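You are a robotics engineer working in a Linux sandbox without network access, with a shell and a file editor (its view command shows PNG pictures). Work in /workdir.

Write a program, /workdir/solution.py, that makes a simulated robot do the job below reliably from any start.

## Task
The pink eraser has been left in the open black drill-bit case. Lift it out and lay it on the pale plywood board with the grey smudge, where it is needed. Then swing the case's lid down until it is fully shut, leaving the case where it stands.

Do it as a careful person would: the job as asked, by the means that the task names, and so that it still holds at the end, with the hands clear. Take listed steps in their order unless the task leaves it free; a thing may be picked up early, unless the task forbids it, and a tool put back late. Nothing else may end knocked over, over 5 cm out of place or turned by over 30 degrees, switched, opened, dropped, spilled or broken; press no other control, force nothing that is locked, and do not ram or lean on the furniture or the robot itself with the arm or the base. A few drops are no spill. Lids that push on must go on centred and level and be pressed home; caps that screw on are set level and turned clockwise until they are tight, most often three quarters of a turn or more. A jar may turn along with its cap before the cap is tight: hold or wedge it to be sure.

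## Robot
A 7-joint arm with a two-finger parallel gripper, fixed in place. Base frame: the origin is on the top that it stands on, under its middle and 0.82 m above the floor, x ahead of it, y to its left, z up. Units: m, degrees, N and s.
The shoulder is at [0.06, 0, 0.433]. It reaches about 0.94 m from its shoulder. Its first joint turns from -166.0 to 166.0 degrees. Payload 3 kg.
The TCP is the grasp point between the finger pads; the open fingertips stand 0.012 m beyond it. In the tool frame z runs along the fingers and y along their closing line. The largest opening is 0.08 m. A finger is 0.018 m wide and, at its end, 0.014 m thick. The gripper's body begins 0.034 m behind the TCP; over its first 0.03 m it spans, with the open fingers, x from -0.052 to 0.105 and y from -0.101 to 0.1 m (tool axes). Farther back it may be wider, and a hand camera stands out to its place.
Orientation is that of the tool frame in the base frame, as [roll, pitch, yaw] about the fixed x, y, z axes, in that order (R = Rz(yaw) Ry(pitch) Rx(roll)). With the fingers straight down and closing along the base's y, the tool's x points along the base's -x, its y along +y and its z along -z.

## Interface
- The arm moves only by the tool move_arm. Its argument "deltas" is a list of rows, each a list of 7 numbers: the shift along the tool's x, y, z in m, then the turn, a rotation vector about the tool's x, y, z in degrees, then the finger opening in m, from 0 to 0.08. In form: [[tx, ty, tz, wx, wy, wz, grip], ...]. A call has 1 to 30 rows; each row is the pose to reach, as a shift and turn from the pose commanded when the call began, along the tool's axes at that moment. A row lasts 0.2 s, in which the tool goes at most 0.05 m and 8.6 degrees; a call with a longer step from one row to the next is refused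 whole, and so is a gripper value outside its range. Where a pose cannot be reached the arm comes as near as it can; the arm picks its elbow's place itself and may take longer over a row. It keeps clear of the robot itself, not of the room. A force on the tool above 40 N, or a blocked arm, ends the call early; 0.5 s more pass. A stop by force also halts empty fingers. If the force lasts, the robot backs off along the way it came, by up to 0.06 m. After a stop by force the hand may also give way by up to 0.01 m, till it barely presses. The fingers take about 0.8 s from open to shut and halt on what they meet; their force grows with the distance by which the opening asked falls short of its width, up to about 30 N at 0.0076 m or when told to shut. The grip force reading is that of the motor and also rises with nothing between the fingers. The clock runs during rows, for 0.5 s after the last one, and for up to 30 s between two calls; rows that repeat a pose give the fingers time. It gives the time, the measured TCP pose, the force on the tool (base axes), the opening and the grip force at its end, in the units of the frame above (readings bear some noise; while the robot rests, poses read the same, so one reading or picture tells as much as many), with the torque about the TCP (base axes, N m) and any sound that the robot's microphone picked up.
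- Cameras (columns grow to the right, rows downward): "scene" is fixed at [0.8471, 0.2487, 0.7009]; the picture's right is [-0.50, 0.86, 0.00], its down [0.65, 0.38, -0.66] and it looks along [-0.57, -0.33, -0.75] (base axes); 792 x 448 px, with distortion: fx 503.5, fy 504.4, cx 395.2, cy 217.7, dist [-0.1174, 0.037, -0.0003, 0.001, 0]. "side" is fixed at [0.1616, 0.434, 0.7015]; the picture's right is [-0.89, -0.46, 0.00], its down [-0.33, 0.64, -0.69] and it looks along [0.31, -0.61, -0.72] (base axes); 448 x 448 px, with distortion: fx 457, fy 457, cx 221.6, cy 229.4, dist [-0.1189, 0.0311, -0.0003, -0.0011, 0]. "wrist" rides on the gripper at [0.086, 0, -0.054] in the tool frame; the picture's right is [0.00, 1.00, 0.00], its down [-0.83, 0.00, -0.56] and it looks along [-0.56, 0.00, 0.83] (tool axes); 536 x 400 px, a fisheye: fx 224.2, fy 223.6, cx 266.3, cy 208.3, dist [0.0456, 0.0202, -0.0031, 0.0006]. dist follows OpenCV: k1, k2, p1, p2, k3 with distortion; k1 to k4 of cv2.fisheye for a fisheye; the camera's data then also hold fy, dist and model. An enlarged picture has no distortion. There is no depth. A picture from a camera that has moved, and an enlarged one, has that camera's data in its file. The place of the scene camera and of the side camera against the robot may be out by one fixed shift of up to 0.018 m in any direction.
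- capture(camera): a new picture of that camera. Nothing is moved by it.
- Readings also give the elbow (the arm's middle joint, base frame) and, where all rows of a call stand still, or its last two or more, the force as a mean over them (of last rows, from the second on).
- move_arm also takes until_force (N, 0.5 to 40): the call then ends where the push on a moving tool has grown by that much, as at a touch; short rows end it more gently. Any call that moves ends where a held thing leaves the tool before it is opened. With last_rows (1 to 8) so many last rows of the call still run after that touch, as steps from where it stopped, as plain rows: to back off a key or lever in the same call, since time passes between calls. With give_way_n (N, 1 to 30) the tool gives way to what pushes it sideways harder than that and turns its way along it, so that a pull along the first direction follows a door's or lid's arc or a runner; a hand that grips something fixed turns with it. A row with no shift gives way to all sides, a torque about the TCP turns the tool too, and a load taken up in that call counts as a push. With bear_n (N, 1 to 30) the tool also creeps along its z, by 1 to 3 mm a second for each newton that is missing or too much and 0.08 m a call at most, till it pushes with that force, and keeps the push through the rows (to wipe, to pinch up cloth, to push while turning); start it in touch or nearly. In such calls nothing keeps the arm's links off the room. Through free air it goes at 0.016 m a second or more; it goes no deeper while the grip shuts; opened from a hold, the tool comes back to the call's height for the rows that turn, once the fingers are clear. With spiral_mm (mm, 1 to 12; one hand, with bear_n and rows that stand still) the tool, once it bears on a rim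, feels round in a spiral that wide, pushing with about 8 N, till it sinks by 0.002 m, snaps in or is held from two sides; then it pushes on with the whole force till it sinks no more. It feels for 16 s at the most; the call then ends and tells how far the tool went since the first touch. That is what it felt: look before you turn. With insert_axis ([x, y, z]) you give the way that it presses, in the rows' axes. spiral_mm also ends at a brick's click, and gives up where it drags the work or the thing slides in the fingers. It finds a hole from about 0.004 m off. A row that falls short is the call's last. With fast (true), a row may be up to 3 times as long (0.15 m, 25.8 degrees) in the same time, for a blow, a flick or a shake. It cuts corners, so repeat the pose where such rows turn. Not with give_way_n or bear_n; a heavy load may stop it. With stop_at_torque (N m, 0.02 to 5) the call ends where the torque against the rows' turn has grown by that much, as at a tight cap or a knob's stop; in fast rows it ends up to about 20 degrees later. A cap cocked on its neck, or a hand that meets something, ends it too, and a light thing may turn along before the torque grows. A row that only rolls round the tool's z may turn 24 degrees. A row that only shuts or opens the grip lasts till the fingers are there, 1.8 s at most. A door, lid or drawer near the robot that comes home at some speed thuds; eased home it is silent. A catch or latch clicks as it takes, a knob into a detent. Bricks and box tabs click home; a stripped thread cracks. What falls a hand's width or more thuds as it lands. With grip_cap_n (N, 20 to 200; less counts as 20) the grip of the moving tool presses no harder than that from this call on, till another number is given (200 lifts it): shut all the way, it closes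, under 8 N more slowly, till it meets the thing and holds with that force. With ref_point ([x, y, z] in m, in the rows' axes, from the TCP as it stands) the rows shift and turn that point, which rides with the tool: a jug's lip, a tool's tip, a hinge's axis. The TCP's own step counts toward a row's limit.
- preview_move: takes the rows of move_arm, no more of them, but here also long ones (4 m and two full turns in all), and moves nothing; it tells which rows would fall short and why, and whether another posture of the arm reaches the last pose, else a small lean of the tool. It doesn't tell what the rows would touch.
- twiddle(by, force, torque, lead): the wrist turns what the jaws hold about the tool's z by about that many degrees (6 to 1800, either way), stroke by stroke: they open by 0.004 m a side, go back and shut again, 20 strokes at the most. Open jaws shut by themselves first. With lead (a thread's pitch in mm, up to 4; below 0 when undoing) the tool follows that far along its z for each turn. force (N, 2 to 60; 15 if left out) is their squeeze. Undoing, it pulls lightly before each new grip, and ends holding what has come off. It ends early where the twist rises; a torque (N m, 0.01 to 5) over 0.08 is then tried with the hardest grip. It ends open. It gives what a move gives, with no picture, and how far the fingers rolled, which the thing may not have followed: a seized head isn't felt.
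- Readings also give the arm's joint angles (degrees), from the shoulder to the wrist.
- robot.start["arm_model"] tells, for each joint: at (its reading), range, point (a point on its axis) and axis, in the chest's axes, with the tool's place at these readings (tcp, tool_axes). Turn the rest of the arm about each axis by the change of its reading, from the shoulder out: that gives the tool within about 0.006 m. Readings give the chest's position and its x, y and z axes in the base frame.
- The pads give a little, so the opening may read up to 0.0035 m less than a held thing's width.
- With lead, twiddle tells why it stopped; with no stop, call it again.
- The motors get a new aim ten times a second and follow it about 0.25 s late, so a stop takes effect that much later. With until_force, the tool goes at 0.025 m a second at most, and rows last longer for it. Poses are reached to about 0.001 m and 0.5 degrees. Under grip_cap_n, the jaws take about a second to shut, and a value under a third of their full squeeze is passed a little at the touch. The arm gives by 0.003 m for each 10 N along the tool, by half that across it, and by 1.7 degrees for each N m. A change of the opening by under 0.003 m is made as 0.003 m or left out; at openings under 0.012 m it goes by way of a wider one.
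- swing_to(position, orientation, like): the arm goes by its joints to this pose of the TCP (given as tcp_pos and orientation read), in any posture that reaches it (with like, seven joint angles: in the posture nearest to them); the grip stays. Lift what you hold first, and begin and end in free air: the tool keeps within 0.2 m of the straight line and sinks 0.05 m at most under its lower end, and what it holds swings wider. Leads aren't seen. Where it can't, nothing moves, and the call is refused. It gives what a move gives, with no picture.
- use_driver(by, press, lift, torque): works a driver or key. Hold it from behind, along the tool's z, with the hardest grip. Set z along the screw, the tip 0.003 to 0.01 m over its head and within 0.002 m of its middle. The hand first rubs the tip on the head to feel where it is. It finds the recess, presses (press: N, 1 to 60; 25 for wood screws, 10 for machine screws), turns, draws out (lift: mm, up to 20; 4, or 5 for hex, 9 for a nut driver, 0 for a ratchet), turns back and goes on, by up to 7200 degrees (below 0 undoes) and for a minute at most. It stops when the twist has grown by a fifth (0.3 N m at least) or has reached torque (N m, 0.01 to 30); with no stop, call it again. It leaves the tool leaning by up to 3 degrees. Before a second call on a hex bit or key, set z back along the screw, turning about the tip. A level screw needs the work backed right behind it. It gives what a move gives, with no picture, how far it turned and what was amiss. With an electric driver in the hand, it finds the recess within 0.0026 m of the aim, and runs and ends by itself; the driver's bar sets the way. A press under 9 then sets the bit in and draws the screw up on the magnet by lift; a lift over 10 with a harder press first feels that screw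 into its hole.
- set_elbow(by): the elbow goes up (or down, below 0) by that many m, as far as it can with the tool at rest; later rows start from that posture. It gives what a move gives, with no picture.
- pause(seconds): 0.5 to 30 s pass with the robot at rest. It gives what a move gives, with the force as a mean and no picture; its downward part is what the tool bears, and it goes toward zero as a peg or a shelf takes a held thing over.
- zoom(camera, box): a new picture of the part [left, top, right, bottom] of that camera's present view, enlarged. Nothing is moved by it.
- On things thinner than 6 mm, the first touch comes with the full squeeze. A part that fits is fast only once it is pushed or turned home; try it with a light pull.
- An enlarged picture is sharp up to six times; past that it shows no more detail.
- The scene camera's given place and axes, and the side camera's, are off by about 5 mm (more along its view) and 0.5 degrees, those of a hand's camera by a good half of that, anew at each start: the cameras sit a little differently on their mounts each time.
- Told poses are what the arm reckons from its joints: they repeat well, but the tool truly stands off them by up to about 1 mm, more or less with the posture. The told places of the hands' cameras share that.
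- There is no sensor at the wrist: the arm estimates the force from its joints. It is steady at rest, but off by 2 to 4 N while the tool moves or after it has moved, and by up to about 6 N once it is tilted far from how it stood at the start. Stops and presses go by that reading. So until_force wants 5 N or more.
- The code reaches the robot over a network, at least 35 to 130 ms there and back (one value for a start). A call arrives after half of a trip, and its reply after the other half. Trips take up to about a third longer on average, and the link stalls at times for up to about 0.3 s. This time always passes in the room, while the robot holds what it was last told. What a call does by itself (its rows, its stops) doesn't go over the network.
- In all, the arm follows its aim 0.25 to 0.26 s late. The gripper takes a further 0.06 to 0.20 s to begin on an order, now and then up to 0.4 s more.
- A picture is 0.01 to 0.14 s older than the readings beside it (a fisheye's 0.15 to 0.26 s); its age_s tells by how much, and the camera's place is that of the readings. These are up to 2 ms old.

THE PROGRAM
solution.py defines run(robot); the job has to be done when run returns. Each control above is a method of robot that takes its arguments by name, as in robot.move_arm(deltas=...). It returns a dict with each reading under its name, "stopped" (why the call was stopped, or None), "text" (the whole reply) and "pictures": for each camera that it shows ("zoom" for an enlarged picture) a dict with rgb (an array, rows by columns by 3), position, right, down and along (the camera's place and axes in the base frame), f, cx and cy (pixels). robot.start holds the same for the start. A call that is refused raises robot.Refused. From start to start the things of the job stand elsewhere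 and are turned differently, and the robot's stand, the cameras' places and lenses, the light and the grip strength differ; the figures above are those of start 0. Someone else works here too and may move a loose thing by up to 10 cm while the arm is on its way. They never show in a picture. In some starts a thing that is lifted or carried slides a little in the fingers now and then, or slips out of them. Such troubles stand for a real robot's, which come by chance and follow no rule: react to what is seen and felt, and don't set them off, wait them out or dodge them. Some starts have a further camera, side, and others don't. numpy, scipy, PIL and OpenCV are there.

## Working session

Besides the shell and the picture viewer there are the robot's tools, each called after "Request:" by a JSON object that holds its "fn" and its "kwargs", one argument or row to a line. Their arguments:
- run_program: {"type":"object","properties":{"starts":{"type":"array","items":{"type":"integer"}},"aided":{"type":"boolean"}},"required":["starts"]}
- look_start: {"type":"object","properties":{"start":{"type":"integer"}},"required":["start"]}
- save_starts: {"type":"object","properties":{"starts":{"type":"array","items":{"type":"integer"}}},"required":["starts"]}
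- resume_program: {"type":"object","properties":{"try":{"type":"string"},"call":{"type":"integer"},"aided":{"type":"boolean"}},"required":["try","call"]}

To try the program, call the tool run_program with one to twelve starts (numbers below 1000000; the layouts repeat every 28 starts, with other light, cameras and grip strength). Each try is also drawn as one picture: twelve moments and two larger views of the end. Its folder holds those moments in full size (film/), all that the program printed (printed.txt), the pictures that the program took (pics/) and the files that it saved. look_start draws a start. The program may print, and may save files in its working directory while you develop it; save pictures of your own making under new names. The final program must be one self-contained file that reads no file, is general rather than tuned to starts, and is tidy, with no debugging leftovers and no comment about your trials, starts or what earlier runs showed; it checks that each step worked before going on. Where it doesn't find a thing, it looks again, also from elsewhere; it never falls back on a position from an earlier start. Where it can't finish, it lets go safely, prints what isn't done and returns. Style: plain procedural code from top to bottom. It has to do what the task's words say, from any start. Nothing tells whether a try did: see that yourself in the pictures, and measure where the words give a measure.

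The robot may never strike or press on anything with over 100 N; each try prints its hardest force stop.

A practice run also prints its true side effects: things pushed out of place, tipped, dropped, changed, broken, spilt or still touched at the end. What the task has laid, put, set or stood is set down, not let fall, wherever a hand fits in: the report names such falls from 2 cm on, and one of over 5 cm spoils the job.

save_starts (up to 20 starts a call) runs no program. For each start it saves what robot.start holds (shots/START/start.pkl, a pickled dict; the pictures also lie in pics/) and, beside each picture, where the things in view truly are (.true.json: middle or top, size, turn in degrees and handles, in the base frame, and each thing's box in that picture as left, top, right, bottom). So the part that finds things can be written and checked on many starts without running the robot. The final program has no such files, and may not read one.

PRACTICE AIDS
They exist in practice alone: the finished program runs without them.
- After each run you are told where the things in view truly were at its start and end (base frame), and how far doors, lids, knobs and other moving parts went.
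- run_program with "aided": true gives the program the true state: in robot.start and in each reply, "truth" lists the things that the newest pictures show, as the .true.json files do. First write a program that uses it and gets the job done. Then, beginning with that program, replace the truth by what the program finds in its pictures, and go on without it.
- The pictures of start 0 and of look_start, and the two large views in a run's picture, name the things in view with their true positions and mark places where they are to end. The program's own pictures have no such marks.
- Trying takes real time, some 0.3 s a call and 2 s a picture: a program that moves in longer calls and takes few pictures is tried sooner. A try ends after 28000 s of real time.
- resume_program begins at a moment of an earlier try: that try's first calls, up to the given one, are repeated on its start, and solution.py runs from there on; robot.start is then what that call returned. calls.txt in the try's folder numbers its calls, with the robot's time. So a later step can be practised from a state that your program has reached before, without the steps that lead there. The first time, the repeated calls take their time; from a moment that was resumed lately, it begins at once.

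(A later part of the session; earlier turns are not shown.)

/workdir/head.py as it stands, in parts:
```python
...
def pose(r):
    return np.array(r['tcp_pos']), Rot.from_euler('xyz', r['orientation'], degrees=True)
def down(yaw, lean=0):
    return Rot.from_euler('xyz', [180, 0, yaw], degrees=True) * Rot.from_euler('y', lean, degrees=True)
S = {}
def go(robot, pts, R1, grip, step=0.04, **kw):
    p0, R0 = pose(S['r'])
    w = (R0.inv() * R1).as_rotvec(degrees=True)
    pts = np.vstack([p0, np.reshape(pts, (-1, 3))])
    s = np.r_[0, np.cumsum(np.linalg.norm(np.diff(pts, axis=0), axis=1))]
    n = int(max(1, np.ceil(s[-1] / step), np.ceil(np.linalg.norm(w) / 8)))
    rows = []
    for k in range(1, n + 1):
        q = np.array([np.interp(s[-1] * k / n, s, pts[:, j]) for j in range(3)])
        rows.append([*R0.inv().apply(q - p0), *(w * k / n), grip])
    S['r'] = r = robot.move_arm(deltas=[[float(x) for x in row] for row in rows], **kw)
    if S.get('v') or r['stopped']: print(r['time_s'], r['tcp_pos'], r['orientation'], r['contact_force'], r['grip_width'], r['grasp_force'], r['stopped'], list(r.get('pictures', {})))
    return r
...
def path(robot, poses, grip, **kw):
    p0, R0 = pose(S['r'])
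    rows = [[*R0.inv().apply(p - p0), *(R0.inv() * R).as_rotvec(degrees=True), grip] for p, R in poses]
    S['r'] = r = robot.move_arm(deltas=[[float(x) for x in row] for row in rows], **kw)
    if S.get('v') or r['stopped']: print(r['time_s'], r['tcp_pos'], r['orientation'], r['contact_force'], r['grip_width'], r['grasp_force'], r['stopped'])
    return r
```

Request:
{"fn": "resume_program", "kwargs": {
  "try": "runs/003_start0",
  "call": 22,
  "aided": true
}}

```text
start 0: the program ran to its end; ended at 135 s after 85 calls; force stops 0; side effects: none; picture: runs/005_start0/film.png
truly, at the start (base frame, m): pink eraser middle [0.4, 0.05, 0.011], turned 90.0 degrees; plywood layout board middle [0.6, 0.08, 0.006], turned 90.0 degrees; bit case lid middle [0.4, 0.102, 0.049], turned to 120.2 degrees (shut 0.0, open 120.0); drill bit case middle [0.4, 0.05, 0.01], turned 0.0 degrees
truly, at the end (base frame, m): pink eraser middle [0.601, 0.08, 0.019], turned 90.0 degrees; plywood layout board middle [0.601, 0.081, 0.006], turned 90.0 degrees; bit case lid middle [0.398, 0.034, 0.051], turned to 59.5 degrees (shut 0.0, open 120.0); drill bit case middle [0.398, 0.017, 0.01], turned 0.0 degrees; tall pine block middle [0.456, 0.319, 0.076], turned 90.0 degrees; tall pine block middle [0.337, 0.319, 0.076], turned 90.0 degrees; medium pine block middle [0.417, 0.319, 0.051], turned 90.0 degrees; short pine block middle [0.377, 0.319, 0.025], turned 90.0 degrees; medium pine block middle [0.496, 0.319, 0.051], turned 90.0 degrees; medium pine block middle [0.297, 0.319, 0.051], turned 90.0 degrees; tall pine block middle [0.377, 0.357, 0.076], turned 90.0 degrees; medium pine block middle [0.536, 0.319, 0.051], turned 90.0 degrees;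 medium pine block middle [0.257, 0.319, 0.051], turned 90.0 degrees; tall pine block middle [0.456, 0.358, 0.076], turned 90.0 degrees; short pine block middle [0.417, 0.358, 0.025], turned 90.0 degrees; medium pine block middle [0.297, 0.357, 0.051], turned 90.0 degrees
truly, parts that move: bit case lid turns from 0 (shut) to 120 (open) degrees: 120.2 at the start, 59.5 to 120.7 on the way, 59.5 at the end
    arc 71.9 [0.4, 0.08, 0.02] [0.4, 0.047, 0.01] 0.0 0
arc slid [ 0.    -0.003  0.   ]
grip 0.0042 29.9 [1.4, -1.8, 0.7]
    gripped 71.7 [0.4, 0.078, 0.02] [0.4, 0.045, 0.01] 0.0 0
grip 0.0042 29.8 [1.1, 1.8, -0.5] [88.1, 48.1, -43.9, 147.0, 32.9, 22.5, 15.5]
    turned 120.0 [0.4, 0.078, 0.02] [0.4, 0.045, 0.01] 0.0 0
    pinch done 120.4 [0.4, 0.078, 0.02] [0.4, 0.045, 0.01] 0.0 0
    steep 71.0 [0.4, 0.077, 0.02] [0.4, 0.044, 0.01] 0.0 0
steep slid [ 0.    -0.001  0.   ]
grip 0.0042 30.6 [2.2, -1.9, 1.3]
    gripped 71.0 [0.4, 0.074, 0.02] [0.4, 0.041, 0.01] -1.0 0
grip 0.0045 29.6 [-0.6, 3.2, -0.3] [90.6, 50.0, -45.0, 147.0, 38.7, 23.1, 10.6]
    turned 120.3 [0.401, 0.077, 0.021] [0.401, 0.044, 0.01] 1.0 1
    pinch done 119.9 [0.4, 0.076, 0.02] [0.4, 0.043, 0.01] 0.0 0
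    steep fast 71.4 [0.4, 0.075, 0.02] [0.4, 0.042, 0.01] 0.0 0
steep fast slid [ 0.    -0.001  0.   ]
grip 0.0042 30.6 [0.8, -2.1, -0.4]
    gripped 71.7 [0.4, 0.073, 0.02] [0.4, 0.04, 0.01] 0.0 0
grip 0.0045 30.2 [-1.8, 2.3, -0.3] [92.0, 51.3, -45.7, 146.7, 41.8, 24.2, 8.8]
    turned 120.0 [0.4, 0.075, 0.021] [0.4, 0.042, 0.01] 0.0 0
    pinch done 119.9 [0.4, 0.075, 0.02] [0.4, 0.042, 0.01] 0.0 0
    flat 88.0 [0.4, 0.056, 0.02] [0.4, 0.023, 0.01] 0.0 0
flat slid [ 0.    -0.019  0.   ]
grip 0.0042 29.4 [-0.2, -0.6, 0.4]
    gripped 88.4 [0.4, 0.054, 0.02] [0.399, 0.021, 0.01] 0.0 0
grip 0.0042 29.7 [-1.5, 2.5, 0.2] [91.4, 52.6, -46.1, 147.6, 46.1, 23.6, 3.7]
    turned 120.4 [0.399, 0.055, 0.021] [0.399, 0.022, 0.01] 0.0 1
    pinch done 120.3 [0.399, 0.055, 0.02] [0.399, 0.022, 0.01] 0.0 0
    steep slow 73.1 [0.399, 0.052, 0.02] [0.399, 0.019, 0.01] 0.0 0
steep slow slid [ 0.    -0.003  0.   ]
grip 0.0045 29.7 [0.2, -1.9, -0.4]
    gripped 72.3 [0.399, 0.051, 0.02] [0.399, 0.018, 0.01] 0.0 0
grip 0.0042 29.5 [0.2, 0.2, -1.3] [91.4, 53.0, -45.9, 147.8, 46.8, 23.4, 3.3]
    turned 120.2 [0.398, 0.05, 0.02] [0.398, 0.017, 0.01] 0.0 0
    pinch done 120.2 [0.398, 0.051, 0.02] [0.398, 0.018, 0.01] 0.0 0
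grip 0.0042 30.0 [-1.8, 1.6, -1.5]
    gripped 120.7 [0.398, 0.049, 0.021] [0.398, 0.016, 0.01] 0.0 0
grip 0.0045 29.8 [-0.1, -1.6, 2.0] [12.6, 28.1, -13.1, 148.7, 86.1, 36.5, -83.7]
    turned 59.6 [0.398, 0.05, 0.02] [0.398, 0.017, 0.01] 0.0 0
    pinch done 59.5 [0.398, 0.05, 0.02] [0.398, 0.017, 0.01] 0.0 0
```

```bash
cd /workdir; cat > mont.py <<'E'
import sys,cv2,numpy as np
out,w,cols=sys.argv[1],int(sys.argv[2]),int(sys.argv[3]); ims=[]
for f in sys.argv[4:]:
    im=cv2.imread(f); h=int(w*0.75); s=min(w/im.shape[1],h/im.shape[0])
    im=cv2.resize(im,None,fx=s,fy=s,interpolation=cv2.INTER_AREA)[:h,:w]; c=np.zeros((h,w,3),np.uint8); c[:im.shape[0],:im.shape[1]]=im
    cv2.putText(c,'/'.join(f.replace('pics/','').split('/')[-2:])[:-4],(4,14),0,0.45,(0,255,255),1); ims.append(c)
while len(ims)%cols: ims.append(ims[0]*0)
cv2.imwrite(out,np.vstack([np.hstack(ims[r:r+cols]) for r in range(0,len(ims),cols)]))
E
P=runs/003_start0/pics; python3 mont.py v/a.png 500 3 $P/00[248]_wrist.png $P/005_zoom.png $P/01[0469]_wrist.png $P/023_wrist.png; python3 -c "
import cv2; print(cv2.imread('$P/005_zoom.png').shape)"
```

```text
(536, 536, 3)
```

View /workdir/v/a.png

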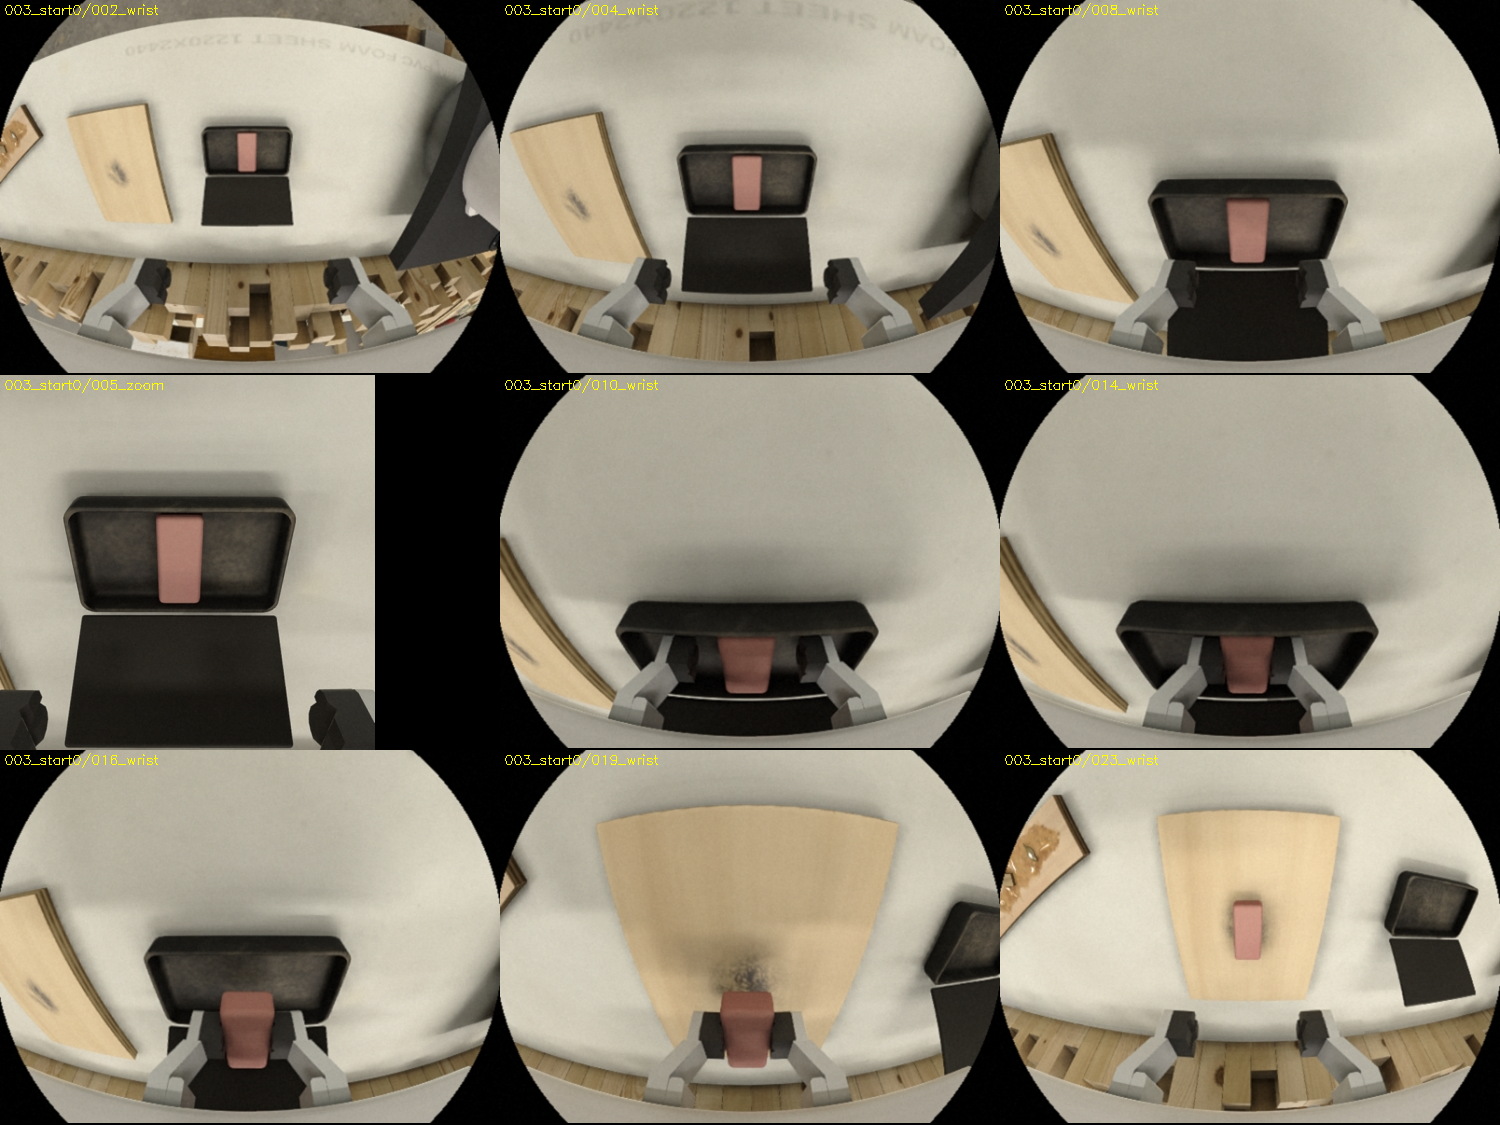

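```bash
cd /workdir; sed -i "s/r\['grasp_force'\], r\['stopped'\], list(r.get('pictures', {})))/r['joint angles'], r['stopped'], 'ERR', np.round(np.array(r['tcp_pos'])-pts[-1],3))/" head.py; cat head.py > solution.py; cat >> solution.py <<'E'
LOG = []
def snap(robot, tag, cam='wrist'):
    r = robot.capture(camera=cam)
    LOG.append(dict(tag=tag, pic=r['pictures'][cam], truth=r['truth'], tcp=S['r']['tcp_pos'], ori=S['r']['orientation'], grip=S['r']['grip_width']))
    print('  ', tag, [(t['name'][:9], t['centre'], t.get('yaw'), t.get('now')) for t in r['truth'] if 'pine' not in t['name']])
    S.setdefault('t', {}).update({t['name']: t for t in r['truth']})
    return r
def T(n): return np.array(S['t'][n]['centre'])
def edge(h, a, r=0.069):
    a = np.radians(a)
    return h + [0, -r * np.cos(a), r * np.sin(a)]
def run(robot):
    S['v'] = 1
    S['r'] = r = robot.start
    S['t'] = {t['name']: t for t in r['truth']}
    R = down(-90)
    c = T('drill bit case')
    go(robot, [[max(c[0], 0.4), c[1] + 0.02, 0.22], [c[0], c[1] + 0.02, 0.16]], R, 0.08)
    snap(robot, 'view')
    e = T('pink eraser')
    go(robot, [e[0], e[1] - 0.008, 0.07], R, 0.05)
    snap(robot, 'hover')
    e = T('pink eraser')
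    go(robot, [e[0], e[1] - 0.006, 0.019], R, 0.05, until_force=8, step=0.005)
    p = pose(S['r'])[0]
    go(robot, p, R, 0.0)
    go(robot, p + [0, 0, 0.025], R, 0.0, step=0.01)
    snap(robot, 'lifted')
    b = T('plywood layout board')
    go(robot, [b[0], b[1] - 0.006, 0.044], R, 0.0, step=0.02)
    snap(robot, 'over')
    b = T('plywood layout board')
    r = go(robot, [b[0], b[1] - 0.006, 0.02], R, 0.0, until_force=6, step=0.003)
    p = pose(S['r'])[0]
    go(robot, p, R, 0.05)
    go(robot, p + [0, 0, 0.13], R, 0.05)
    snap(robot, 'laid')
    c = T('drill bit case')
    go(robot, [c[0], c[1] + 0.02, 0.16], R, 0.08)
    snap(robot, 'lid')
    h = np.array(S['t']['bit case lid']['pivot'])
    def at(a):
        if a >= 75: return edge(h, a) + [0, 0.010, 0.012 - np.interp(a, [95, 126], [.007, .022])]
        return edge(h, a, np.interp(a, [40, 75], [.055, .062])) + 0.005 * np.array([0, np.sin(np.radians(a)), np.cos(np.radians(a))]) + [0, 0.009, 0.012]
    go(robot, [[h[0], h[1] + 0.06, 0.115]], R, 0.02)
    go(robot, at(130), R, 0.02, step=0.02)
    r = path(robot, [(at(a), R) for a in np.linspace(130, 12, 25)[1:]], 0.02)
    snap(robot, 'nearly')
    r = go(robot, at(0) - [0, 0, 0.006], R, 0.02, until_force=6, step=0.003)
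    print(r['text'])
    snap(robot, 'pressed')
    go(robot, [c[0], c[1] + 0.02, 0.16], R, 0.08)
    snap(robot, 'end')
    snap(robot, 'end', 'scene')
    pickle.dump(LOG, open('log.pkl', 'wb'))
E
```

```text
(no output)
```

Request:
{"fn": "run_program", "kwargs": {
  "starts": [13,4,15,17],
  "aided": true
}}

```text
start 13: the program ran to its end; ended at 35 s after 25 calls; force stops 0; side effects: none; picture: runs/006_start13/film.png
truly, at the start (base frame, m): pink eraser middle [0.3, 0.0, 0.011], turned 90.0 degrees; plywood layout board middle [0.5, 0.03, 0.006], turned 90.0 degrees; bit case lid middle [0.3, 0.052, 0.049], turned to 120.2 degrees (shut 0.0, open 120.0); drill bit case middle [0.3, 0.0, 0.01], turned 0.0 degrees
truly, at the end (base frame, m): pink eraser middle [0.5, 0.03, 0.019], turned 91.0 degrees; plywood layout board middle [0.5, 0.03, 0.006], turned 90.0 degrees; bit case lid middle [0.299, -0.003, 0.022], turned to -0.0 degrees (shut 0.0, open 120.0); drill bit case middle [0.299, -0.001, 0.01], turned 0.0 degrees; tall pine block middle [0.356, 0.269, 0.076], turned 90.0 degrees; tall pine block middle [0.237, 0.269, 0.076], turned 90.0 degrees; medium pine block middle [0.317, 0.269, 0.051], turned 90.0 degrees; short pine block middle [0.277, 0.269, 0.025], turned 90.0 degrees; medium pine block middle [0.396, 0.269, 0.051], turned 90.0 degrees; medium pine block middle [0.197, 0.269, 0.051], turned 90.0 degrees; tall pine block middle [0.277, 0.307, 0.076], turned 90.0 degrees; medium pine block middle [0.436, 0.269, 0.051], turned 90.0 degrees; tall pine block middle [0.356, 0.308, 0.076], turned 90.0 degrees; medium pine block middle [0.157, 0.269, 0.051], turned 90.0 degrees; medium pine block middle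 [0.197, 0.307, 0.051], turned 90.0 degrees; medium pine block middle [0.118, 0.269, 0.051], turned 90.0 degrees
truly, parts that move: bit case lid turns from 0 (shut) to 120 (open) degrees: 120.2 at the start, -0 to 120.2 on the way, -0 at the end
, 31.6, -142.2] None ERR [-0.001 -0.001 -0.001]
   lid [('pink eras', [0.5, 0.03, 0.019], 91.0, None), ('plywood l', [0.5, 0.03, 0.006], 90.0, None), ('bit case ', [0.3, 0.052, 0.049], None, 120.2), ('drill bit', [0.299, 0.0, 0.01], 0.0, None)]
23.7 [0.2994, 0.0933, 0.1147] [179.8, 0.0, -89.9] [-1.0, -1.2, -0.3] 0.0197 [-69.7, -38.4, 121.4, 165.3, 101.9, 33.0, -136.0] None ERR [ 0.  0. -0.]
25.0 [0.2982, 0.0878, 0.0635] [179.8, 0.1, -89.8] [-1.3, -2.2, 0.0] 0.0197 [-77.8, -50.2, 132.6, 159.7, 115.0, 38.9, -143.8] None ERR [-0.001  0.     0.001]
30.5 [0.2995, -0.011, 0.0484] [-179.6, -0.1, -90.2] [-2.1, -1.1, -1.4] 0.0197 0.0 None
   nearly [('pink eras', [0.5, 0.03, 0.019], 91.0, None), ('plywood l', [0.5, 0.03, 0.006], 90.0, None), ('bit case ', [0.299, -0.002, 0.029], None, 12.5), ('drill bit', [0.299, -0.001, 0.01], 0.0, None)]
32.5 [0.2994, -0.012, 0.0363] [179.9, 0.1, -90.2] [1.0, -0.1, 1.5] 0.0197 [-92.2, -63.1, 134.1, 159.5, 123.3, 50.2, -162.8] stopped in row 6: the force on the tool changed by as much as was asked; the commanded pose now lies on the row's line, as far along as the tool got ERR [0.    0.001 0.005]
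time_s: 32.5
tcp_pos: [0.2994, -0.012, 0.0363]
orientation: [179.9, 0.1, -90.2]
contact_force: [1.0, -0.1, 1.5]
wrist_torque: [-0.03, 0.14, -0.07]
grip_width: 0.0197
grasp_force: 0.1
joint angles: [-92.2, -63.1, 134.1, 159.5, 123.3, 50.2, -162.8]
elbow: [0.1309, 0.3052, 0.525]
joints allow a turn about the tool's z of: [320.0, -70.0]
chest position: [-0.0, -0.0002, 0.433]
chest axes: [[1.0, 0.0, 0.0], [0.0, 1.0, 0.0], [0.0, 0.0, 1.0]]
heard: click
stopped in row 6: the force on the tool changed by as much as was asked; the commanded pose now lies on the row's line, as far along as the tool got
   pressed [('pink eras', [0.5, 0.03, 0.019], 91.0, None), ('plywood l', [0.5, 0.03, 0.006], 90.0, None), ('bit case ', [0.299, -0.003, 0.022], None, -0.0), ('drill bit', [0.299, -0.001, 0.01], 0.0, None)]
34.2 [0.299, 0.0198, 0.1596] [-179.9, -0.2, -89.8] [-0.4, -1.2, -1.8] 0.0799 [-61.8, -40.3, 100.2, 173.5, 92.4, 39.4, -141.9] None ERR [ 0. -0. -0.]
   end [('pink eras', [0.5, 0.03, 0.019], 91.0, None), ('plywood l', [0.5, 0.03, 0.006], 90.0, None), ('bit case ', [0.299, -0.003, 0.022], None, -0.0), ('drill bit', [0.299, -0.001, 0.01], 0.0, None)]
   end [('pink eras', [0.5, 0.03, 0.019], 91.0, None), ('plywood l', [0.5, 0.03, 0.006], 90.0, None), ('bit case ', [0.299, -0.003, 0.022], None, -0.0), ('drill bit', [0.299, -0.001, 0.01], 0.0, None)]

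start 4: the program ran to its end; ended at 30 s after 25 calls; force stops 0; side effects: none; picture: runs/006_start4/film.png
truly, at the start (base frame, m): pink eraser middle [0.5, 0.05, 0.011], turned 90.0 degrees; plywood layout board middle [0.7, 0.08, 0.006], turned 90.0 degrees; bit case lid middle [0.5, 0.102, 0.049], turned to 120.2 degrees (shut 0.0, open 120.0); drill bit case middle [0.5, 0.05, 0.01], turned 0.0 degrees; tall pine block middle [0.318, 0.396, 0.076], turned 90.0 degrees; tall pine block middle [0.358, 0.357, 0.076], turned 90.0 degrees; tall pine block middle [0.278, 0.319, 0.076], turned 90.0 degrees; tall pine block middle [0.397, 0.395, 0.076], turned 90.0 degrees; tall pine block middle [0.238, 0.357, 0.076], turned 90.0 degrees; medium pine block middle [0.278, 0.357, 0.051], turned 90.0 degrees; medium pine block middle [0.318, 0.319, 0.051], turned 90.0 degrees; tall pine block middle [0.198, 0.357, 0.076], turned 90.0 degrees; medium pine block middle [0.238, 0.396, 0.051], turned 90.0 degrees; medium pine block middle [0.358, 0.319, 0.051], turned 90.0 degrees; medium pine block middle [0.397, 0.357, 0.051], turned 90.0 degrees; tall pine block middle [0.437, 0.319, 0.076], turned 90.0 degrees
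truly, at the end (base frame, m): pink eraser middle [0.7, 0.08, 0.019], turned 90.0 degrees; plywood layout board middle [0.701, 0.08, 0.006], turned 90.0 degrees; bit case lid middle [0.502, 0.046, 0.022], turned to -0.0 degrees (shut 0.0, open 120.0); drill bit case middle [0.502, 0.048, 0.01], turned 0.0 degrees; tall pine block middle [0.557, 0.319, 0.076], turned 90.0 degrees; tall pine block middle [0.437, 0.319, 0.076], turned 90.0 degrees; medium pine block middle [0.517, 0.319, 0.051], turned 90.0 degrees; short pine block middle [0.477, 0.319, 0.025], turned 90.0 degrees; medium pine block middle [0.596, 0.319, 0.051], turned 90.0 degrees; medium pine block middle [0.397, 0.319, 0.051], turned 90.0 degrees; tall pine block middle [0.477, 0.357, 0.076], turned 90.0 degrees; medium pine block middle [0.636, 0.319, 0.051], turned 90.0 degrees; tall pine block middle [0.557, 0.357, 0.076], turned 90.0 degrees; medium pine block middle [0.358, 0.319, 0.051], turned 90.0 degrees; medium pine block middle [0.437, 0.357, 0.051], turned 90.0 degrees; medium pine block middle [0.397, 0.357, 0.051], turned 90.0 degrees
truly, parts that move: bit case lid turns from 0 (shut) to 120 (open) degrees: 120.2 at the start, -0 to 120.4 on the way, -0 at the end
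7, 146.6, 12.9, 16.6, -90.4] None ERR [ 0.    -0.001  0.   ]
   lid [('pink eras', [0.7, 0.08, 0.019], 90.0, None), ('plywood l', [0.701, 0.08, 0.006], 90.0, None), ('bit case ', [0.501, 0.102, 0.049], None, 120.4), ('drill bit', [0.501, 0.05, 0.01], 0.0, None)]
20.1 [0.5013, 0.1437, 0.1145] [179.7, -0.1, -89.9] [0.0, 0.5, 0.4] 0.0202 [27.9, 26.8, -7.2, 140.9, 14.5, 13.3, -82.8] None ERR [ 0.     0.001 -0.001]
21.2 [0.5005, 0.1371, 0.0634] [-179.7, -0.1, -89.9] [0.3, 0.8, 1.2] 0.0202 [23.6, 35.5, -3.3, 138.2, 15.8, 6.2, -84.9] None ERR [-0.001 -0.     0.001]
26.6 [0.5014, 0.0388, 0.0474] [-180.0, 0.3, -89.9] [-0.2, 1.1, 0.7] 0.0202 0.1 None
   nearly [('pink eras', [0.7, 0.08, 0.019], 90.0, None), ('plywood l', [0.701, 0.08, 0.006], 90.0, None), ('bit case ', [0.501, 0.048, 0.029], None, 11.9), ('drill bit', [0.501, 0.049, 0.01], 0.0, None)]
28.4 [0.5017, 0.0379, 0.0363] [179.6, 0.0, -89.9] [1.0, 0.2, 1.1] 0.0202 [9.0, 39.4, -0.9, 138.8, 15.8, 2.3, -97.7] stopped in row 6: the force on the tool changed by as much as was asked; the commanded pose now lies on the row's line, as far along as the tool got ERR [0.001 0.001 0.005]
time_s: 28.4
tcp_pos: [0.5017, 0.0379, 0.0363]
orientation: [179.6, 0.0, -89.9]
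contact_force: [1.0, 0.2, 1.1]
wrist_torque: [-0.03, 0.0, 0.18]
grip_width: 0.0202
grasp_force: 0.0
joint angles: [9.0, 39.4, -0.9, 138.8, 15.8, 2.3, -97.7]
elbow: [0.3209, 0.0399, 0.625]
joints allow a turn about the tool's z of: [260.0, -180.0]
chest position: [-0.0001, -0.0001, 0.433]
chest axes: [[1.0, 0.0, 0.0], [0.0, 1.0, 0.0], [0.0, 0.0, 1.0]]
heard: click
stopped in row 6: the force on the tool changed by as much as was asked; the commanded pose now lies on the row's line, as far along as the tool got
   pressed [('pink eras', [0.7, 0.08, 0.019], 90.0, None), ('plywood l', [0.701, 0.08, 0.006], 90.0, None), ('bit case ', [0.502, 0.046, 0.022], None, -0.0), ('drill bit', [0.502, 0.048, 0.01], 0.0, None)]
29.9 [0.4988, 0.0703, 0.1598] [-179.9, -0.3, -90.0] [-0.8, 0.1, -1.3] 0.08 [21.7, 17.0, -10.6, 146.9, 9.6, 16.5, -87.7] None ERR [-0.002  0.    -0.   ]
   end [('pink eras', [0.7, 0.08, 0.019], 90.0, None), ('plywood l', [0.701, 0.08, 0.006], 90.0, None), ('bit case ', [0.502, 0.046, 0.022], None, -0.0), ('drill bit', [0.502, 0.048, 0.01], 0.0, None)]
   end [('pink eras', [0.7, 0.08, 0.019], 90.0, None), ('plywood l', [0.701, 0.08, 0.006], 90.0, None), ('bit case ', [0.502, 0.046, 0.022], None, -0.0), ('drill bit', [0.502, 0.048, 0.01], 0.0, None)]

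start 15: the program ran to its end; ended at 30 s after 25 calls; force stops 0; side effects: none; picture: runs/006_start15/film.png
truly, at the start (base frame, m): pink eraser middle [0.35, 0.05, 0.011], turned 90.0 degrees; plywood layout board middle [0.55, 0.08, 0.006], turned 90.0 degrees; bit case lid middle [0.35, 0.102, 0.049], turned to 120.2 degrees (shut 0.0, open 120.0); drill bit case middle [0.35, 0.05, 0.01], turned 0.0 degrees; tall pine block middle [0.406, 0.319, 0.076], turned 90.0 degrees; tall pine block middle [0.406, 0.358, 0.076], turned 90.0 degrees; tall pine block middle [0.367, 0.396, 0.076], turned 90.0 degrees; medium pine block middle [0.446, 0.319, 0.051], turned 90.0 degrees; tall pine block middle [0.327, 0.357, 0.076], turned 90.0 degrees; medium pine block middle [0.367, 0.319, 0.051], turned 90.0 degrees; medium pine block middle [0.486, 0.319, 0.051], turned 90.0 degrees; tall pine block middle [0.526, 0.358, 0.076], turned 90.0 degrees; tall pine block middle [0.287, 0.319, 0.076], turned 90.0 degrees; medium pine block middle [0.486, 0.396, 0.051], turned 90.0 degrees; short pine block middle [0.446, 0.357, 0.025], turned 90.0 degrees; short pine block middle [0.367, 0.358, 0.025], turned 90.0 degrees
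truly, at the end (base frame, m): pink eraser middle [0.551, 0.081, 0.019], turned 90.0 degrees; plywood layout board middle [0.55, 0.08, 0.006], turned 90.0 degrees; bit case lid middle [0.35, 0.047, 0.022], turned to -0.0 degrees (shut 0.0, open 120.0); drill bit case middle [0.35, 0.049, 0.01], turned 0.0 degrees; tall pine block middle [0.406, 0.319, 0.076], turned 90.0 degrees; tall pine block middle [0.287, 0.319, 0.076], turned 90.0 degrees; medium pine block middle [0.367, 0.319, 0.051], turned 90.0 degrees; short pine block middle [0.327, 0.319, 0.025], turned 90.0 degrees; medium pine block middle [0.446, 0.319, 0.051], turned 90.0 degrees; medium pine block middle [0.247, 0.319, 0.051], turned 90.0 degrees; tall pine block middle [0.327, 0.357, 0.076], turned 90.0 degrees; medium pine block middle [0.486, 0.319, 0.051], turned 90.0 degrees; tall pine block middle [0.406, 0.358, 0.076], turned 90.0 degrees; medium pine block middle [0.207, 0.319, 0.051], turned 90.0 degrees; medium pine block middle [0.287, 0.358, 0.051], turned 90.0 degrees; medium pine block middle [0.247, 0.357, 0.051], turned 90.0 degrees
truly, parts that move: bit case lid turns from 0 (shut) to 120 (open) degrees: 120.2 at the start, -0 to 120.9 on the way, -0 at the end
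-8.5, 172.4, 9.9, 4.2, -83.5] None ERR [ 0.    -0.001 -0.   ]
   lid [('pink eras', [0.551, 0.081, 0.019], 90.0, None), ('plywood l', [0.55, 0.08, 0.006], 90.0, None), ('bit case ', [0.35, 0.103, 0.049], None, 120.9), ('drill bit', [0.35, 0.051, 0.01], 0.0, None)]
20.0 [0.3491, 0.1437, 0.1146] [179.9, 0.1, -89.8] [-0.5, -0.5, 0.8] 0.0199 [27.9, 17.7, 3.4, 165.0, 19.2, -2.7, -78.3] None ERR [-0.001 -0.    -0.   ]
21.1 [0.3506, 0.139, 0.0627] [-179.8, -0.2, -90.2] [0.8, -0.6, 1.3] 0.0199 [23.0, 31.0, 6.5, 160.6, 17.3, -12.1, -78.2] None ERR [ 0.001  0.001 -0.   ]
26.5 [0.3503, 0.0397, 0.0486] [-179.8, -0.2, -89.7] [0.4, -0.5, 0.8] 0.0199 0.0 None
   nearly [('pink eras', [0.551, 0.081, 0.019], 90.0, None), ('plywood l', [0.55, 0.08, 0.006], 90.0, None), ('bit case ', [0.35, 0.048, 0.03], None, 13.5), ('drill bit', [0.35, 0.049, 0.01], 0.0, None)]
28.3 [0.3504, 0.0387, 0.0362] [179.7, 0.0, -90.2] [0.2, -1.6, 1.2] 0.0199 [2.8, 37.9, 7.0, 161.9, 12.6, -19.7, -93.4] stopped in row 6: the force on the tool changed by as much as was asked; the commanded pose now lies on the row's line, as far along as the tool got ERR [0.    0.001 0.005]
time_s: 28.3
tcp_pos: [0.3504, 0.0387, 0.0362]
orientation: [179.7, 0.0, -90.2]
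contact_force: [0.2, -1.6, 1.2]
wrist_torque: [0.17, 0.0, 0.08]
grip_width: 0.0199
grasp_force: 0.0
joint angles: [2.8, 37.9, 7.0, 161.9, 12.6, -19.7, -93.4]
elbow: [0.318, 0.023, 0.6321]
joints allow a turn about the tool's z of: [260.0, -190.0]
chest position: [0.0, 0.0002, 0.4332]
chest axes: [[1.0, 0.0, 0.0], [0.0, 1.0, 0.0], [0.0, 0.0, 1.0]]
heard: click
stopped in row 6: the force on the tool changed by as much as was asked; the commanded pose now lies on the row's line, as far along as the tool got
   pressed [('pink eras', [0.551, 0.081, 0.019], 90.0, None), ('plywood l', [0.55, 0.08, 0.006], 90.0, None), ('bit case ', [0.35, 0.047, 0.022], None, -0.0), ('drill bit', [0.35, 0.049, 0.01], 0.0, None)]
29.7 [0.3488, 0.0709, 0.1597] [-179.9, 0.1, -89.8] [0.0, -0.2, 0.0] 0.0801 [27.2, 3.3, -10.5, 172.7, 10.0, 3.9, -83.4] None ERR [-0.001 -0.    -0.   ]
   end [('pink eras', [0.551, 0.081, 0.019], 90.0, None), ('plywood l', [0.55, 0.08, 0.006], 90.0, None), ('bit case ', [0.35, 0.047, 0.022], None, -0.0), ('drill bit', [0.35, 0.049, 0.01], 0.0, None)]
   end [('pink eras', [0.551, 0.081, 0.019], 90.0, None), ('plywood l', [0.55, 0.08, 0.006], 90.0, None), ('bit case ', [0.35, 0.047, 0.022], None, -0.0), ('drill bit', [0.35, 0.049, 0.01], 0.0, None)]

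start 17: the program ran to its end; ended at 30 s after 25 calls; force stops 0; side effects: none; picture: runs/006_start17/film.png
truly, at the start (base frame, m): pink eraser middle [0.45, 0.05, 0.011], turned 90.0 degrees; plywood layout board middle [0.65, 0.08, 0.006], turned 90.0 degrees; bit case lid middle [0.45, 0.102, 0.049], turned to 120.2 degrees (shut 0.0, open 120.0); drill bit case middle [0.45, 0.05, 0.01], turned 0.0 degrees; tall pine block middle [0.506, 0.319, 0.076], turned 90.0 degrees; medium pine block middle [0.546, 0.319, 0.051], turned 90.0 degrees; medium pine block middle [0.586, 0.319, 0.051], turned 90.0 degrees; medium pine block middle [0.467, 0.319, 0.051], turned 90.0 degrees; tall pine block middle [0.506, 0.358, 0.076], turned 90.0 degrees; tall pine block middle [0.626, 0.358, 0.076], turned 90.0 degrees; medium pine block middle [0.666, 0.319, 0.051], turned 90.0 degrees; tall pine block middle [0.387, 0.319, 0.076], turned 90.0 degrees; tall pine block middle [0.705, 0.319, 0.076], turned 90.0 degrees; short pine block middle [0.626, 0.319, 0.025], turned 90.0 degrees; tall pine block middle [0.427, 0.358, 0.076], turned 90.0 degrees; tall pine block middle [0.666, 0.358, 0.076], turned 90.0 degrees
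truly, at the end (base frame, m): pink eraser middle [0.649, 0.078, 0.019], turned 90.0 degrees; plywood layout board middle [0.65, 0.08, 0.006], turned 90.0 degrees; bit case lid middle [0.451, 0.047, 0.022], turned to -0.0 degrees (shut 0.0, open 120.0); drill bit case middle [0.451, 0.049, 0.01], turned 0.0 degrees; tall pine block middle [0.506, 0.319, 0.076], turned 90.0 degrees; tall pine block middle [0.387, 0.319, 0.076], turned 90.0 degrees; medium pine block middle [0.467, 0.319, 0.051], turned 90.0 degrees; short pine block middle [0.427, 0.319, 0.025], turned 90.0 degrees; medium pine block middle [0.546, 0.319, 0.051], turned 90.0 degrees; medium pine block middle [0.347, 0.319, 0.051], turned 90.0 degrees; tall pine block middle [0.427, 0.358, 0.076], turned 90.0 degrees; medium pine block middle [0.586, 0.319, 0.051], turned 90.0 degrees; tall pine block middle [0.506, 0.358, 0.076], turned 90.0 degrees; medium pine block middle [0.307, 0.319, 0.051], turned 90.0 degrees; medium pine block middle [0.347, 0.358, 0.051], turned 90.0 degrees; medium pine block middle [0.268, 0.319, 0.051], turned 90.0 degrees
truly, parts that move: bit case lid turns from 0 (shut) to 120 (open) degrees: 120.2 at the start, -0 to 120.3 on the way, -0 at the end
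.1, -74.9] None ERR [ 0.     0.001 -0.   ]
   lid [('pink eras', [0.649, 0.078, 0.019], 90.0, None), ('plywood l', [0.65, 0.08, 0.006], 90.0, None), ('bit case ', [0.45, 0.103, 0.049], None, 120.3), ('drill bit', [0.451, 0.051, 0.01], 1.0, None)]
19.8 [0.4508, 0.1442, 0.1145] [179.4, 0.1, -90.2] [-0.7, 2.2, -1.1] 0.0203 [14.4, 22.9, 3.8, 149.6, -8.5, 8.2, -63.4] None ERR [ 0.001  0.    -0.001]
21.0 [0.4503, 0.138, 0.0635] [-179.7, 0.2, -90.2] [-1.0, 0.1, 0.2] 0.0203 [17.0, 32.9, 0.2, 146.7, -10.3, 0.0, -62.3] None ERR [ 0.    -0.     0.001]
26.4 [0.4504, 0.0409, 0.0489] [179.9, -0.2, -89.9] [-0.7, 1.3, -1.2] 0.0203 0.0 None
   nearly [('pink eras', [0.649, 0.078, 0.019], 90.0, None), ('plywood l', [0.65, 0.08, 0.006], 90.0, None), ('bit case ', [0.451, 0.049, 0.03], None, 13.4), ('drill bit', [0.451, 0.049, 0.01], 0.0, None)]
28.3 [0.4499, 0.0384, 0.0368] [179.9, -0.2, -89.9] [-0.2, 1.2, 0.4] 0.0203 [5.0, 37.5, -2.5, 147.5, -15.5, -5.1, -71.6] stopped in row 6: the force on the tool changed by as much as was asked; the commanded pose now lies on the row's line, as far along as the tool got ERR [-0.     0.     0.006]
time_s: 28.3
tcp_pos: [0.4499, 0.0384, 0.0368]
orientation: [179.9, -0.2, -89.9]
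contact_force: [-0.2, 1.2, 0.4]
wrist_torque: [-0.22, -0.06, -0.01]
grip_width: 0.0203
grasp_force: 0.0
joint angles: [5.0, 37.5, -2.5, 147.5, -15.5, -5.1, -71.6]
elbow: [0.3172, 0.0191, 0.634]
joints allow a turn about the tool's z of: [260.0, -190.0]
chest position: [0.0001, 0.0, 0.4331]
chest axes: [[1.0, 0.0, 0.0], [0.0, 1.0, 0.0], [0.0, 0.0, 1.0]]
heard: click
stopped in row 6: the force on the tool changed by as much as was asked; the commanded pose now lies on the row's line, as far along as the tool got
   pressed [('pink eras', [0.649, 0.078, 0.019], 90.0, None), ('plywood l', [0.65, 0.08, 0.006], 90.0, None), ('bit case ', [0.451, 0.047, 0.022], None, -0.0), ('drill bit', [0.451, 0.049, 0.01], 0.0, None)]
29.8 [0.4502, 0.0702, 0.1598] [-179.8, 0.3, -89.8] [0.1, 0.8, 0.1] 0.0796 [-3.6, 12.4, 11.3, 155.7, -10.4, 12.0, -72.6] None ERR [-0.001 -0.001 -0.   ]
   end [('pink eras', [0.649, 0.078, 0.019], 90.0, None), ('plywood l', [0.65, 0.08, 0.006], 90.0, None), ('bit case ', [0.451, 0.047, 0.022], None, -0.0), ('drill bit', [0.451, 0.049, 0.01], 0.0, None)]
   end [('pink eras', [0.649, 0.078, 0.019], 90.0, None), ('plywood l', [0.65, 0.08, 0.006], 90.0, None), ('bit case ', [0.451, 0.047, 0.022], None, -0.0), ('drill bit', [0.451, 0.049, 0.01], 0.0, None)]
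```

```bash
cd /workdir; grep -v "^  " runs/006_start13/printed.txt | head -12 | cut -c1-190; grep -c . runs/006_start13/calls.txt; ls runs/006_start13; python3 mont.py v/a.png 400 4 runs/006_start13/pics/0*_wrist.png runs/006_start17/pics/0{0[2-9],[1-9]?}_wrist.png 2>&1 | tail -1; ls runs/006_start17/pics | tr '\n' ' '
```

```text
3.8 [0.2996, 0.0194, 0.1595] [-179.6, 0.1, -90.0] [-0.3, -0.6, -1.8] 0.0799 [-69.3, -19.9, 101.0, 173.7, 84.5, 19.5, -141.7] None ERR [-0.    -0.001 -0.001]
5.3 [0.2995, -0.008, 0.0702] [179.9, -0.1, -90.1] [-1.4, -2.0, -0.1] 0.05 [-98.7, -47.5, 132.7, 162.1, 116.1, 37.1, -166.5] None ERR [-0.001  0.     0.   ]
8.4 [0.2996, -0.0059, 0.0192] [179.9, -0.1, -90.1] [0.5, -0.6, -0.1] 0.05 [-102.6, -58.2, 140.5, 155.8, 125.0, 41.4, -169.2] None ERR [-0.  0.  0.]
9.9 [0.2995, -0.0058, 0.0195] [179.9, -0.1, -89.5] [0.3, -0.7, 0.9] 0.0218 [-102.4, -58.2, 140.4, 155.9, 125.0, 41.4, -169.5] None ERR [-0.  0.  0.]
11.2 [0.2997, -0.0059, 0.0442] [179.7, 0.3, -90.0] [-1.0, -1.1, -2.3] 0.0218 [-101.2, -53.0, 137.0, 158.9, 120.6, 39.8, -168.2] None ERR [0. 0. 0.]
14.2 [0.5009, 0.0232, 0.0442] [-179.8, 0.1, -90.1] [-1.9, 0.1, -1.7] 0.0218 [-112.8, -61.0, 130.5, 131.9, 91.9, 41.7, -144.8] None ERR [ 0.001 -0.001  0.   ]
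16.6 [0.5002, 0.0232, 0.0275] [-179.8, 0.1, -90.1] [-0.7, -1.1, 2.3] 0.0214 [-114.0, -63.2, 132.2, 130.3, 94.2, 41.4, -145.7] stopped in row 8: the force on the tool changed by as much as wa
18.0 [0.5002, 0.0232, 0.0275] [179.8, -0.2, -90.1] [-0.8, -1.9, 1.1] 0.0496 [-113.9, -63.4, 132.1, 130.2, 93.4, 41.7, -145.0] None ERR [0. 0. 0.]
20.2 [0.5009, 0.0238, 0.1586] [-180.0, -0.1, -90.1] [-1.5, -1.9, -2.1] 0.0496 [-99.9, -49.2, 112.7, 140.8, 74.8, 46.2, -135.9] None ERR [0.001 0.001 0.001]
22.3 [0.2979, 0.0191, 0.1591] [-179.9, -0.1, -90.1] [-0.8, -0.8, -1.1] 0.0796 [-64.3, -32.3, 100.1, 173.6, 90.0, 31.6, -142.2] None ERR [-0.001 -0.001 -0.001]
23.7 [0.2994, 0.0933, 0.1147] [179.8, 0.0, -89.9] [-1.0, -1.2, -0.3] 0.0197 [-69.7, -38.4, 121.4, 165.3, 101.9, 33.0, -136.0] None ERR [ 0.  0. -0.]
25.0 [0.2982, 0.0878, 0.0635] [179.8, 0.1, -89.8] [-1.3, -2.2, 0.0] 0.0197 [-77.8, -50.2, 132.6, 159.7, 115.0, 38.9, -143.8] None ERR [-0.001  0.     0.001]
25
calls.txt
film
film.png
log.pkl
pics
printed.txt
solution.py
000_scene.json 000_scene.png 000_side.json 000_side.png 000_wrist.json 000_wrist.png 002_wrist.json 002_wrist.png 004_wrist.json 004_wrist.png 009_wrist.json 009_wrist.png 012_wrist.json 012_wrist.png 016_wrist.json 016_wrist.png 019_wrist.json 019_wrist.png 024_wrist.json 024_wrist.png 026_wrist.json 026_wrist.png 028_wrist.json 028_wrist.png 029_scene.json 029_scene.png 
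```

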